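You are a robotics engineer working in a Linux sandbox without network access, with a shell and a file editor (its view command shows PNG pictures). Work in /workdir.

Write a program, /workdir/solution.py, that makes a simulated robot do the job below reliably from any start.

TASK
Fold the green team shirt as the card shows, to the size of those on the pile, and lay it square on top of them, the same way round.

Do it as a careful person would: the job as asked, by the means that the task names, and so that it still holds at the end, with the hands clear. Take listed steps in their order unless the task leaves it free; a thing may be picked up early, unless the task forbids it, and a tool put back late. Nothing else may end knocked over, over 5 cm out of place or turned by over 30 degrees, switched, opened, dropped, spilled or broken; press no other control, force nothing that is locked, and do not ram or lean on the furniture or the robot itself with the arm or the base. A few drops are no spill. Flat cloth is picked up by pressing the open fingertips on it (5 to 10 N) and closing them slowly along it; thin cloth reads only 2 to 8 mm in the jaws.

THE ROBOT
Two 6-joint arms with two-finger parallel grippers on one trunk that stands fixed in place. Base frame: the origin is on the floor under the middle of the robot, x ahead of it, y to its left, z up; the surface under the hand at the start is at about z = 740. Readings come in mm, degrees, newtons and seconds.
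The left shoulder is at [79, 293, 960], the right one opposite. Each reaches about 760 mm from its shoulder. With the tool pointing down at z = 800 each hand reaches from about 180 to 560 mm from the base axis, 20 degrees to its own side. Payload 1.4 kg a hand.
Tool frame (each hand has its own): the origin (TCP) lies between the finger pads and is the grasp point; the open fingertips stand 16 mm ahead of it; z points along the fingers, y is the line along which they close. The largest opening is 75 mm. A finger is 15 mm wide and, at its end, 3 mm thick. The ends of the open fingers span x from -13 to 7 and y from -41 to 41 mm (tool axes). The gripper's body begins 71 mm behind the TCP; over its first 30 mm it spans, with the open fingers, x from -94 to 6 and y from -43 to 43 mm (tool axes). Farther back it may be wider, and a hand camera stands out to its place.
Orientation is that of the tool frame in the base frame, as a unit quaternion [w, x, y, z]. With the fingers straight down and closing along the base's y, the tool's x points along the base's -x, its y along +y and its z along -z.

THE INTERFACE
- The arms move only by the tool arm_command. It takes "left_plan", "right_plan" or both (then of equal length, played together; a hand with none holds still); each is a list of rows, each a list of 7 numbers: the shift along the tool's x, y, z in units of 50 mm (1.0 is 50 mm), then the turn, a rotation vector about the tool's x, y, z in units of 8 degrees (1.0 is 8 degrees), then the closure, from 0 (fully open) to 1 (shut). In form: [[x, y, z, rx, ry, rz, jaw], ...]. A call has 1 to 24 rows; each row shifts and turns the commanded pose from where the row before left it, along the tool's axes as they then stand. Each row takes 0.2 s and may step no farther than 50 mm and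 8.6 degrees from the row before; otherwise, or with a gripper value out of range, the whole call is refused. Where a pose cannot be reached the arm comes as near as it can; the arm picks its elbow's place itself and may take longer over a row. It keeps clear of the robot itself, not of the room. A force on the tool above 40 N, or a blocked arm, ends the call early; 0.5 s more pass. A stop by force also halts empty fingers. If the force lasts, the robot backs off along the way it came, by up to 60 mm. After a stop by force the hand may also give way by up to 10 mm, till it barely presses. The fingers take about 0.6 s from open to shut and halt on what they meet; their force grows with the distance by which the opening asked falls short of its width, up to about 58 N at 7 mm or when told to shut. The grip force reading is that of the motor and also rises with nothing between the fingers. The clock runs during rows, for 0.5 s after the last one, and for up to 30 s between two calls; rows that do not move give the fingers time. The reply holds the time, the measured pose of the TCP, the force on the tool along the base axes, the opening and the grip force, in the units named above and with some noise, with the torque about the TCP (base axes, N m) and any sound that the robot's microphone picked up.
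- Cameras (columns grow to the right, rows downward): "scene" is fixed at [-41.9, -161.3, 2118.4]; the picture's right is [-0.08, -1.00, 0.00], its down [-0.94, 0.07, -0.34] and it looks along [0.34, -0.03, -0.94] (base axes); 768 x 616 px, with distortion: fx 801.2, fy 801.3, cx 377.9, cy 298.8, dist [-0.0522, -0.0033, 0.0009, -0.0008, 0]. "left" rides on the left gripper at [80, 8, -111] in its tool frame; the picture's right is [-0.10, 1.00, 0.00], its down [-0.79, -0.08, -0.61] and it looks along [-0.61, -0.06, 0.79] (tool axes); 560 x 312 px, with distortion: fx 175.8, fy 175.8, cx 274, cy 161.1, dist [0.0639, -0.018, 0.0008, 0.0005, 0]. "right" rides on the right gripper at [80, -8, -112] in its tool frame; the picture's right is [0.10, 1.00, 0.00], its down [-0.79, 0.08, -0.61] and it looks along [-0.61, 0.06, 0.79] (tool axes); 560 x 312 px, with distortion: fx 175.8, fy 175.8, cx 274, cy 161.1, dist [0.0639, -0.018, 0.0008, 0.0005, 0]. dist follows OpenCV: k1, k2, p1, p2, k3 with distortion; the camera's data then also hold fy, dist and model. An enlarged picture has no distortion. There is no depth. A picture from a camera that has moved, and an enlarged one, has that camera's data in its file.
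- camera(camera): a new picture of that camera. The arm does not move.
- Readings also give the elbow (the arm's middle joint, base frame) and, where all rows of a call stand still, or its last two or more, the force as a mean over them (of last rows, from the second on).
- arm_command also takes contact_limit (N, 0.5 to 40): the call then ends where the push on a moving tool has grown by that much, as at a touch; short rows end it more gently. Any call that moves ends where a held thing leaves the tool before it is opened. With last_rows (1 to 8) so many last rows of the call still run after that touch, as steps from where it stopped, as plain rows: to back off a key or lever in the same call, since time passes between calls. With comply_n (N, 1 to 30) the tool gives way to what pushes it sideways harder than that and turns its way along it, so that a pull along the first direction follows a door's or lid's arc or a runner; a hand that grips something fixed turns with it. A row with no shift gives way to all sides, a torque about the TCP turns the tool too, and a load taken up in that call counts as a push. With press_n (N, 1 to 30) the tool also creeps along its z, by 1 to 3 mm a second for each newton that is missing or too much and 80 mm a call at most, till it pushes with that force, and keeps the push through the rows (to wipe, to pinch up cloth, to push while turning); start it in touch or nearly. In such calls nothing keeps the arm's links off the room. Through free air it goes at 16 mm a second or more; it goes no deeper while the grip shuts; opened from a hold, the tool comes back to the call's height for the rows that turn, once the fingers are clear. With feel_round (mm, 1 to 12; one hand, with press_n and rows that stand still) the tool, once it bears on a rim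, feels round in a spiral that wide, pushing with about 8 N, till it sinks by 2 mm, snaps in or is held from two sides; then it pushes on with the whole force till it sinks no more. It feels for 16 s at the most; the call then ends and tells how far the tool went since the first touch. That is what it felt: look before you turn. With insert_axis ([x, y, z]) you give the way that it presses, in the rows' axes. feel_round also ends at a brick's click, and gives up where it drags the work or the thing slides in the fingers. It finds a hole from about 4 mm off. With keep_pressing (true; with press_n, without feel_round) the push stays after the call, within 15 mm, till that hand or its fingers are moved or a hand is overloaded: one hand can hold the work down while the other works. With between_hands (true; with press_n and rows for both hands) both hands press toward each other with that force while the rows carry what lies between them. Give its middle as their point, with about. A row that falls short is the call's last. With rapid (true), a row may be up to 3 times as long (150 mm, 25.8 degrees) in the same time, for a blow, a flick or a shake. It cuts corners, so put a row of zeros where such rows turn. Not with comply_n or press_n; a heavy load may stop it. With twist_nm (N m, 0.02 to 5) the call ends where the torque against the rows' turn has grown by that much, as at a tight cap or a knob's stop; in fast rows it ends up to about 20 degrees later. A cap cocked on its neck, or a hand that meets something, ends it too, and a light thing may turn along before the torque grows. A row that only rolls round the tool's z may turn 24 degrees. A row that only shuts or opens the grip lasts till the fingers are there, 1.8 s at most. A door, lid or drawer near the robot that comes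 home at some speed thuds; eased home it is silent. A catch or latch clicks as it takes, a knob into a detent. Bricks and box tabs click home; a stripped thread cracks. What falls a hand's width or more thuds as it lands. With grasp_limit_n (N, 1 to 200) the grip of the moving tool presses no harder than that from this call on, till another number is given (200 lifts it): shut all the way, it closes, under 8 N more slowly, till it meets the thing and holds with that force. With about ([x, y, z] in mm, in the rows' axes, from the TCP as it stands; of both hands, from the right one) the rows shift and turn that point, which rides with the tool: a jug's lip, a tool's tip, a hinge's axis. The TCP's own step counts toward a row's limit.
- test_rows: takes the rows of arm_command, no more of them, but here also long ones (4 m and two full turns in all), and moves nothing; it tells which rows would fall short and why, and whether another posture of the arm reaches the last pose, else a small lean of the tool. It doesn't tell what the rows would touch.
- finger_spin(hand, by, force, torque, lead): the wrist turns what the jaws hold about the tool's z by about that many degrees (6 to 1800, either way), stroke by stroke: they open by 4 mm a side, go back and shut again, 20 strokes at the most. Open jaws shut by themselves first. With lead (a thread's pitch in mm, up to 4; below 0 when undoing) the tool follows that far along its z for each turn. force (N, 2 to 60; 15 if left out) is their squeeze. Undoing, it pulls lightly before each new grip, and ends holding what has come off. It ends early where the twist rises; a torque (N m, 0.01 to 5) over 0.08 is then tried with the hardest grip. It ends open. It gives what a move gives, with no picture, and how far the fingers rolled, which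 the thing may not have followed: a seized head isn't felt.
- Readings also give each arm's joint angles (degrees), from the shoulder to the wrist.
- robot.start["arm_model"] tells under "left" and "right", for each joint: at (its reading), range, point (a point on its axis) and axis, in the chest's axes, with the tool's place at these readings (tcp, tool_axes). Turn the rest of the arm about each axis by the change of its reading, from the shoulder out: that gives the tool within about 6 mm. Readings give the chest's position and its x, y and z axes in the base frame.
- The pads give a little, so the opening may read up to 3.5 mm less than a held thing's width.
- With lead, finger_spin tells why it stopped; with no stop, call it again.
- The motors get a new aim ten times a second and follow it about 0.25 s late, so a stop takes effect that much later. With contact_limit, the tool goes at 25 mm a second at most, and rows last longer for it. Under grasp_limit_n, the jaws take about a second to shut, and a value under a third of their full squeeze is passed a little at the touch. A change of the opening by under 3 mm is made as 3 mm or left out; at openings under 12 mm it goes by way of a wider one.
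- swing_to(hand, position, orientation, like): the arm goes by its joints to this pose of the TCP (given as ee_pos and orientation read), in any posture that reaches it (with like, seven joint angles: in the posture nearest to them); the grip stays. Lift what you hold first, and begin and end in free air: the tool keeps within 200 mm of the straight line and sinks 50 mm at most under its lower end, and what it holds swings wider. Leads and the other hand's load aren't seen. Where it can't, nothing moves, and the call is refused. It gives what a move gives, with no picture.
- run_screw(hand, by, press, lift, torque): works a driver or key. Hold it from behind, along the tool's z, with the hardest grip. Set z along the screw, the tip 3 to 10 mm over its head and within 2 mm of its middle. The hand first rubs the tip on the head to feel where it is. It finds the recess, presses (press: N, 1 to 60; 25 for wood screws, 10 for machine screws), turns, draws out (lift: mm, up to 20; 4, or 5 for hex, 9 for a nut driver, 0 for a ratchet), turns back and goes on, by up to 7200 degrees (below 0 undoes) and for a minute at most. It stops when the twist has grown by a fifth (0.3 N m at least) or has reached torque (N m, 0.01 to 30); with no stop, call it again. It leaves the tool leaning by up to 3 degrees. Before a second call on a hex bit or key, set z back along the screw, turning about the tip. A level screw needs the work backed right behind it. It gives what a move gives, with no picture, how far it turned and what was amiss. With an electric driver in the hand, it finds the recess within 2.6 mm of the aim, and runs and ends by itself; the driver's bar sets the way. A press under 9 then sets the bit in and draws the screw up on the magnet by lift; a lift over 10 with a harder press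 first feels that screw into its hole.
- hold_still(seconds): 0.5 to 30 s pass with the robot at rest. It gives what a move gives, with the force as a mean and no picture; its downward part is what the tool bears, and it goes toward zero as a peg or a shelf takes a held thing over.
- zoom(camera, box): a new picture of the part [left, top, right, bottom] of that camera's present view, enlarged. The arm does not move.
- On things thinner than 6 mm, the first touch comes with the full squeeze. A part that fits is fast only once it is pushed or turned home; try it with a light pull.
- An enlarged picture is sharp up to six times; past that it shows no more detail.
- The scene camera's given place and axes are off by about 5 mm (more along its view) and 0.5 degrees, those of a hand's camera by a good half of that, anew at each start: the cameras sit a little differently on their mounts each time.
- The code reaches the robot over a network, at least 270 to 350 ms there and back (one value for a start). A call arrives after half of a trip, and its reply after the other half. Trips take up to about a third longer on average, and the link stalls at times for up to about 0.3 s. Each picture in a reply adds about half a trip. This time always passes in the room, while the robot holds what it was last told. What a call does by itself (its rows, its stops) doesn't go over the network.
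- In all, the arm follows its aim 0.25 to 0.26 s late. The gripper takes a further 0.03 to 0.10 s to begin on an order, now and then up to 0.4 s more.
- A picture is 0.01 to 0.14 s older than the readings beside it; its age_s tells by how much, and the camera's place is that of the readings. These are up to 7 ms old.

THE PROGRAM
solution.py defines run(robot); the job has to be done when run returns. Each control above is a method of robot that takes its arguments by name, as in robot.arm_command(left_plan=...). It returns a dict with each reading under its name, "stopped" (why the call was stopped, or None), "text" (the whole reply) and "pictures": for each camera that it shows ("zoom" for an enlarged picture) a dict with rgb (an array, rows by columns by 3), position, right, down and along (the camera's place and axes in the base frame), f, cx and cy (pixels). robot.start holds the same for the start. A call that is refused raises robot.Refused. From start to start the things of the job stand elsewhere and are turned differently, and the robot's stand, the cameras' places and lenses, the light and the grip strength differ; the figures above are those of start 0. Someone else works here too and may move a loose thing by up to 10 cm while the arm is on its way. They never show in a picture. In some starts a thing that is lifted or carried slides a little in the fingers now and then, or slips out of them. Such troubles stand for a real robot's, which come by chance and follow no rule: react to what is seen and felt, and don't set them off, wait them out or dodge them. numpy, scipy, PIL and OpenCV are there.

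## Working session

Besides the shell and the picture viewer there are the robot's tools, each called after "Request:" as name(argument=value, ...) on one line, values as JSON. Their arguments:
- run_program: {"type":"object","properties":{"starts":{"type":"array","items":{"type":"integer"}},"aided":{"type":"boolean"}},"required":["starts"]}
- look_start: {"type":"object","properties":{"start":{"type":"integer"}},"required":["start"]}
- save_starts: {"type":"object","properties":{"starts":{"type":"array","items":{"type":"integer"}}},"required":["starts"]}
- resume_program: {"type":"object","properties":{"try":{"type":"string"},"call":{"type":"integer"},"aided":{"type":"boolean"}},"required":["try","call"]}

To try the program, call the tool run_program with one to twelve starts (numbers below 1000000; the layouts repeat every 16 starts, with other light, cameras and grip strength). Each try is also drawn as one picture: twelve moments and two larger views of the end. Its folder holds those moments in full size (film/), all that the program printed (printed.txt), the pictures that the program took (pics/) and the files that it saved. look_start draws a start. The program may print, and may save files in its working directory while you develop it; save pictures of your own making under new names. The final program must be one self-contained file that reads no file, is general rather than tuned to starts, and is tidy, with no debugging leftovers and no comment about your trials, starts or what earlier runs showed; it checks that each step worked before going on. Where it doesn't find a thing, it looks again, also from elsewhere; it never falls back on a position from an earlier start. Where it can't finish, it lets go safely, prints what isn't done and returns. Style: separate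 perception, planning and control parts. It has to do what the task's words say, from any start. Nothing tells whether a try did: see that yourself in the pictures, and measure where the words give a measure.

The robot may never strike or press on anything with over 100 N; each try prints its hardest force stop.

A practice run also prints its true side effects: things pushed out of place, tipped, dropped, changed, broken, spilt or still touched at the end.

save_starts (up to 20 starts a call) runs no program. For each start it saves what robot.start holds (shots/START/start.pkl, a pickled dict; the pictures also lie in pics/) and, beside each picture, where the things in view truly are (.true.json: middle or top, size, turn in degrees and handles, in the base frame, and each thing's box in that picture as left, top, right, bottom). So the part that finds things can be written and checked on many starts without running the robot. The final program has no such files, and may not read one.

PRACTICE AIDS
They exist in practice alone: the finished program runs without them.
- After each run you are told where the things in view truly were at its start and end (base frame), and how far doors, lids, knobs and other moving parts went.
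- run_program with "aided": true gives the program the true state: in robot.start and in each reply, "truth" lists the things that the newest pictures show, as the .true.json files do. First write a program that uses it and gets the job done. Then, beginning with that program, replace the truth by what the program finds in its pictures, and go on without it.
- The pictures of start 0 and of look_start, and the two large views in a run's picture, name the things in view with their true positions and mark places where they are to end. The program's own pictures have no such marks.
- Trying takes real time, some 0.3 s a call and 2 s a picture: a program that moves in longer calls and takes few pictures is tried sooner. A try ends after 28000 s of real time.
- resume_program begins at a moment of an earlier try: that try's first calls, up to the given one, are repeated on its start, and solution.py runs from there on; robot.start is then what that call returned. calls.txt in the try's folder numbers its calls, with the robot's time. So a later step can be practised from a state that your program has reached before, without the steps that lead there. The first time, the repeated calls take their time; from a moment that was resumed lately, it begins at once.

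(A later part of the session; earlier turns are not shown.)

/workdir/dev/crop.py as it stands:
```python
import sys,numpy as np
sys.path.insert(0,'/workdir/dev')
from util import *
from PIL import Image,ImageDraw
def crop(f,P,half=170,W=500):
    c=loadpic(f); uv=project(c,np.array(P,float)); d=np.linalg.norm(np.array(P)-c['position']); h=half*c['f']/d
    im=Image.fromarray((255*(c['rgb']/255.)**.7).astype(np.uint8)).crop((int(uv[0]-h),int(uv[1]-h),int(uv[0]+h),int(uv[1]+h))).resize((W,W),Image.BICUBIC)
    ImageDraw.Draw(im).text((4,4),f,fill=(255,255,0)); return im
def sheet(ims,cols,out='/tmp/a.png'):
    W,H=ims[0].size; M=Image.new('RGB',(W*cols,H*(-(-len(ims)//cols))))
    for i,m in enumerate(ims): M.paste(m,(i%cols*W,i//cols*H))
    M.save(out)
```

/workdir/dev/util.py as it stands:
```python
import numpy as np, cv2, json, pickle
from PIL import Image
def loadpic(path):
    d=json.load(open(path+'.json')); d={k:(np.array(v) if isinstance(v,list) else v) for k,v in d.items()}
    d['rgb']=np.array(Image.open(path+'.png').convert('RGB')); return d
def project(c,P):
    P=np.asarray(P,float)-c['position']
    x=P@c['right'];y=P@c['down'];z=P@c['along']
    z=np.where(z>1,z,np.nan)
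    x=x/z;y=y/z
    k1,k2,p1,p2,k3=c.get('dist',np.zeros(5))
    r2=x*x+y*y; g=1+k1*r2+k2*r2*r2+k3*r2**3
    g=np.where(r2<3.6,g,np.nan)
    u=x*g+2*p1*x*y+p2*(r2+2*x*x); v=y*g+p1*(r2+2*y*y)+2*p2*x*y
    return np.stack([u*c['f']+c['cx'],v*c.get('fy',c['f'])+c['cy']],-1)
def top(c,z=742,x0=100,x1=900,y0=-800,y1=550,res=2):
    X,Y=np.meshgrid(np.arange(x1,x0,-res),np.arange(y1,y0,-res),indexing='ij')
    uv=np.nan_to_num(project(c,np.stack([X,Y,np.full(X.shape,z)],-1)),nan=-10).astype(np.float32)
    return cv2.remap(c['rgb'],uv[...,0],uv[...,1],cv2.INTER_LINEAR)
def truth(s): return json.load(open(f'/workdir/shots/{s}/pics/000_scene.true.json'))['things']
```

View /tmp/a.png

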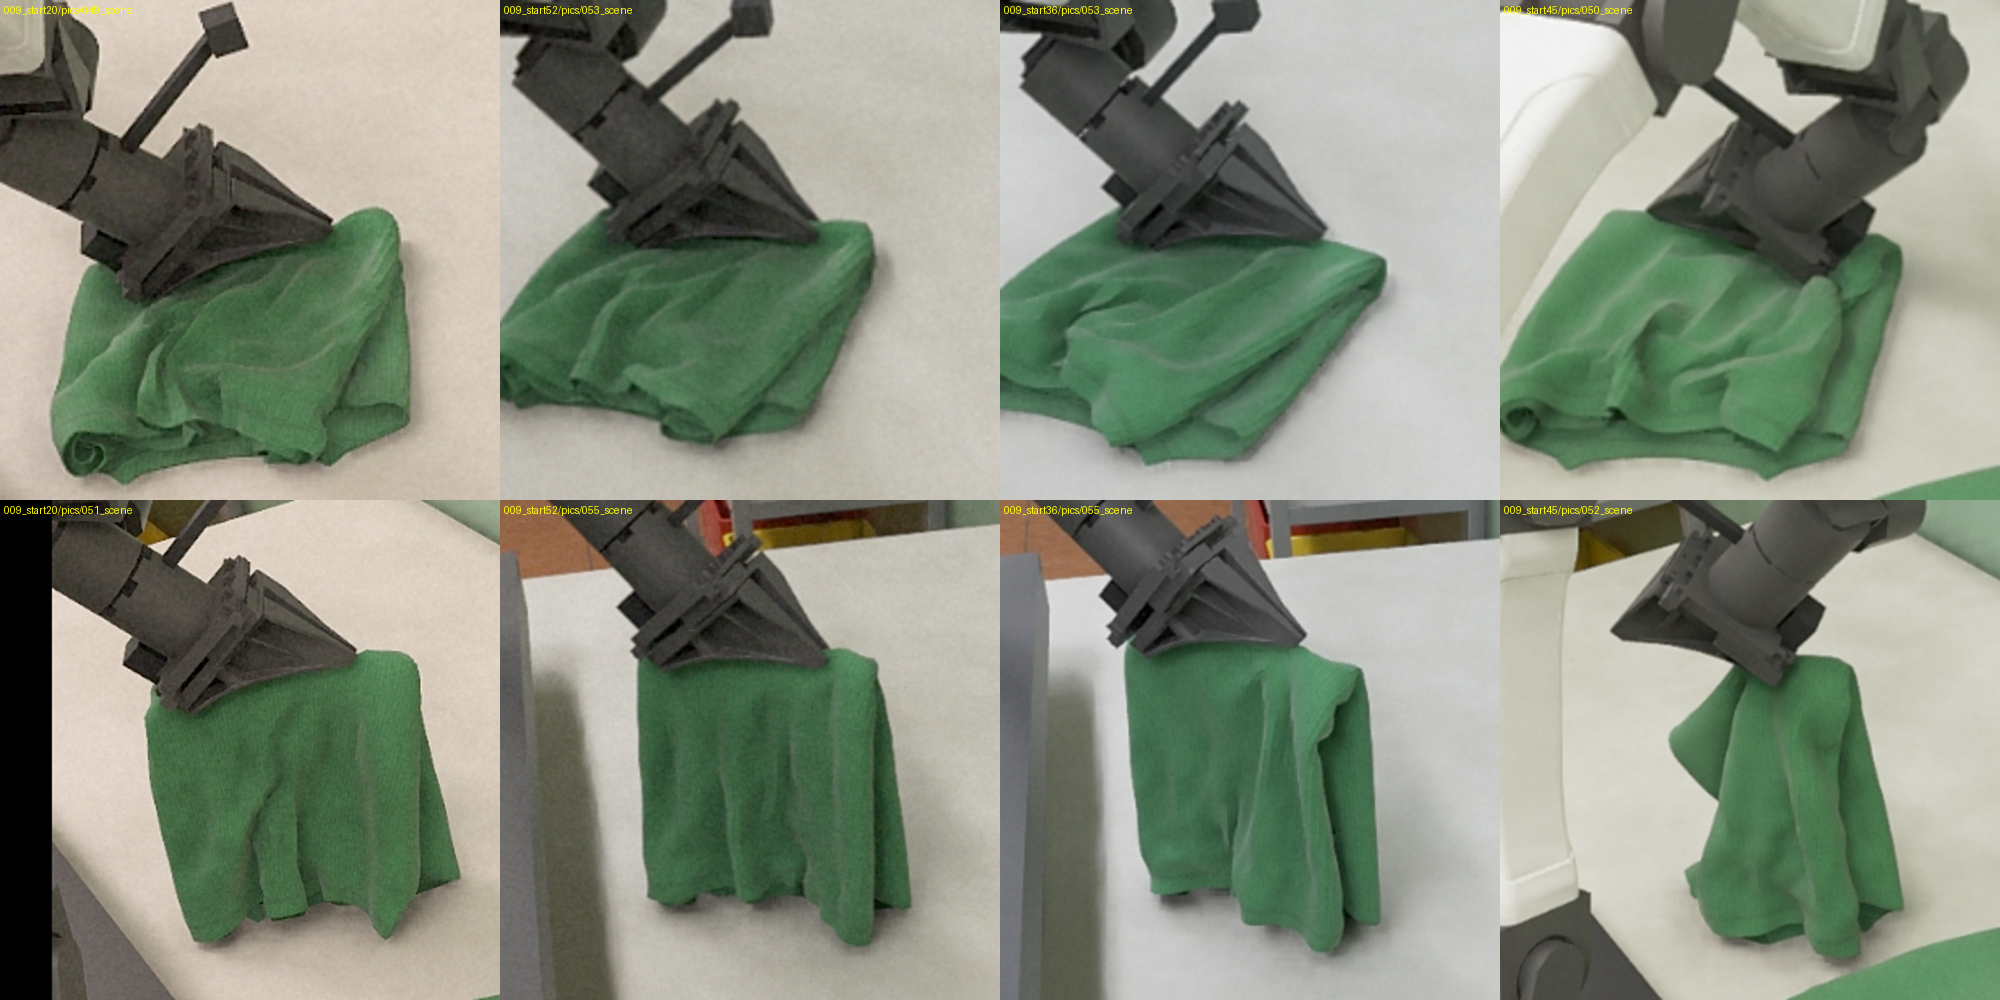

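```bash
cd /workdir/runs; python3 - <<'E'
import sys,glob; sys.path.insert(0,'/workdir/dev')
from crop import *
ims=[]
for k in (4,2,18,50):
    f=sorted(glob.glob(f'009_start{k}/pics/*scene.png'))[2][:-4]
    ims+=[crop(f,[460,30 if k==4 else -30,750],280)]
for k,a in [(20,31),(52,35),(36,35),(34,35),(45,32),(29,32),(13,31),(61,32)]:
    ims+=[crop(f'009_start{k}/pics/0{a}_scene',[400,30 if k!=34 else -20,750],170)]
sheet(ims,4)
E
```

```text
(no output)
```

View /tmp/a.png

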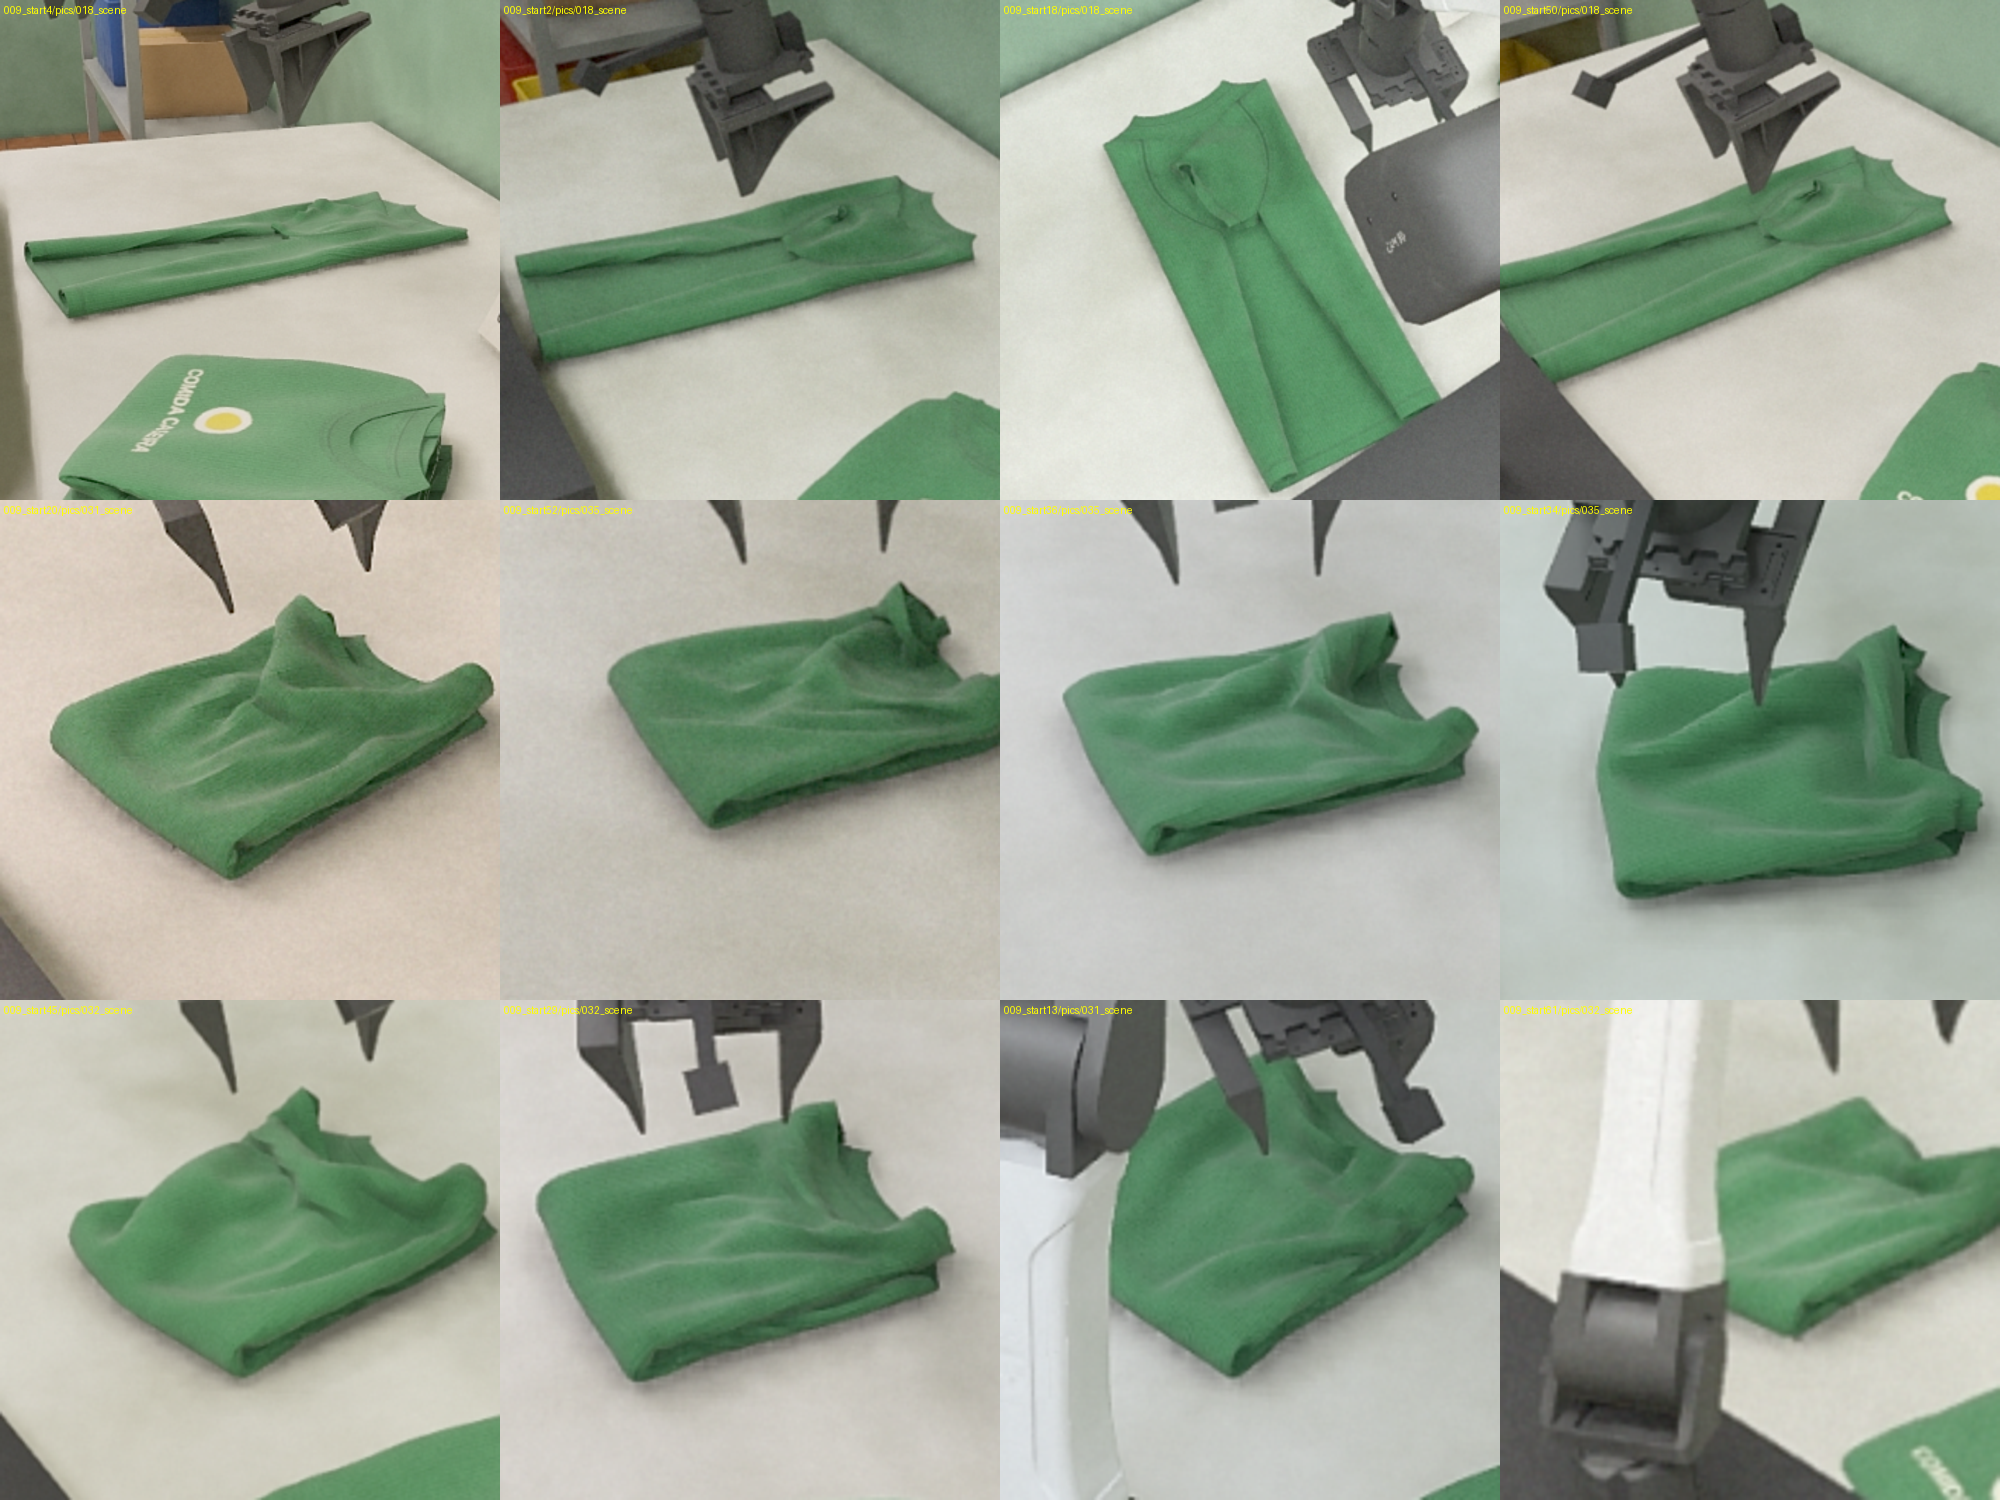

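```bash
cd /workdir/runs; python3 - <<'E'
import sys,glob; sys.path.insert(0,'/workdir/dev')
from crop import *
ims=[]
for k,o in ((61,0),(52,3)):
    P=[390,-380,880] if k==61 else [410,-470,880]
    ims+=[crop(f'009_start{k}/pics/0{a+o}_scene',P,230,400) for a in (54,56,58,60,65)]
sheet(ims,5)
E
grep -A16 "fit carry" 009_start61/log.txt | cut -c1-200 | head -8; grep -E "^  c4[0-9] t" 009_start61/log.txt | cut -c1-150
```

```text
  fit carry right margin 6 at 21 of 48 why 1 [-47. -39.   0.] [-94. -39.  12.] [-103.  -39.   15.]
[[ -47.  -47.  -47.  -47.  -47.  -52.  -68.  -83.  -94. -102. -103. -103.
  -103. -103. -103. -103.]
 [ -39.  -39.  -39.  -39.  -39.  -39.  -39.  -39.  -39.  -39.  -39.  -39.
   -39.  -39.  -39.  -39.]
 [   0.    0.    0.    0.    0.    6.    6.    6.   12.   12.    6.    3.
     8.   14.   19.   24.]]
  c38 t=89.3 rt=1312 right cmd=[410.  92. 808.] err=[-0.9  0.4  1.6] rot=[-0.1 -0.2  0.4] F=[-0.2, -0.1, 0.7] op=66.1 g=0.1
  c40 t=93.2 rt=1389 right cmd=[386.  70. 747.] err=[10.5 13.  24. ] rot=[ 4.1 -2.  -0.3] F=[2.3, 0.9, 5.3] op=5.9 g=19.0
  c42 t=97.1 rt=1490 right cmd=[273. -36. 974.] err=[ 1.   0.3 -3.9] rot=[-0.  -0.2  0.1] F=[7.3, 3.4, 0.6] op=4.7 g=50.1
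  c44 t=102.0 rt=1601 right cmd=[ 472. -338. 1041.] err=[-2.2  1.1 -2.5] rot=[-0.6  0.3  0.6] F=[-4.3, 2.9, -2.3] op=4.7 g=49.7
  c46 t=105.4 rt=1680 right cmd=[ 362. -313.  911.] err=[-0.5  1.4 -2.1] rot=[-0.3  0.4  0.3] F=[2.6, -3.0, -0.6] op=4.7 g=49.6
  c48 t=108.4 rt=1759 right cmd=[ 253. -287.  832.] err=[ 8.5 -2.5  3.1] rot=[-0.2 -2.8 -0.2] F=[3.3, -1.5, -3.0] op=4.7 g=50.2
```

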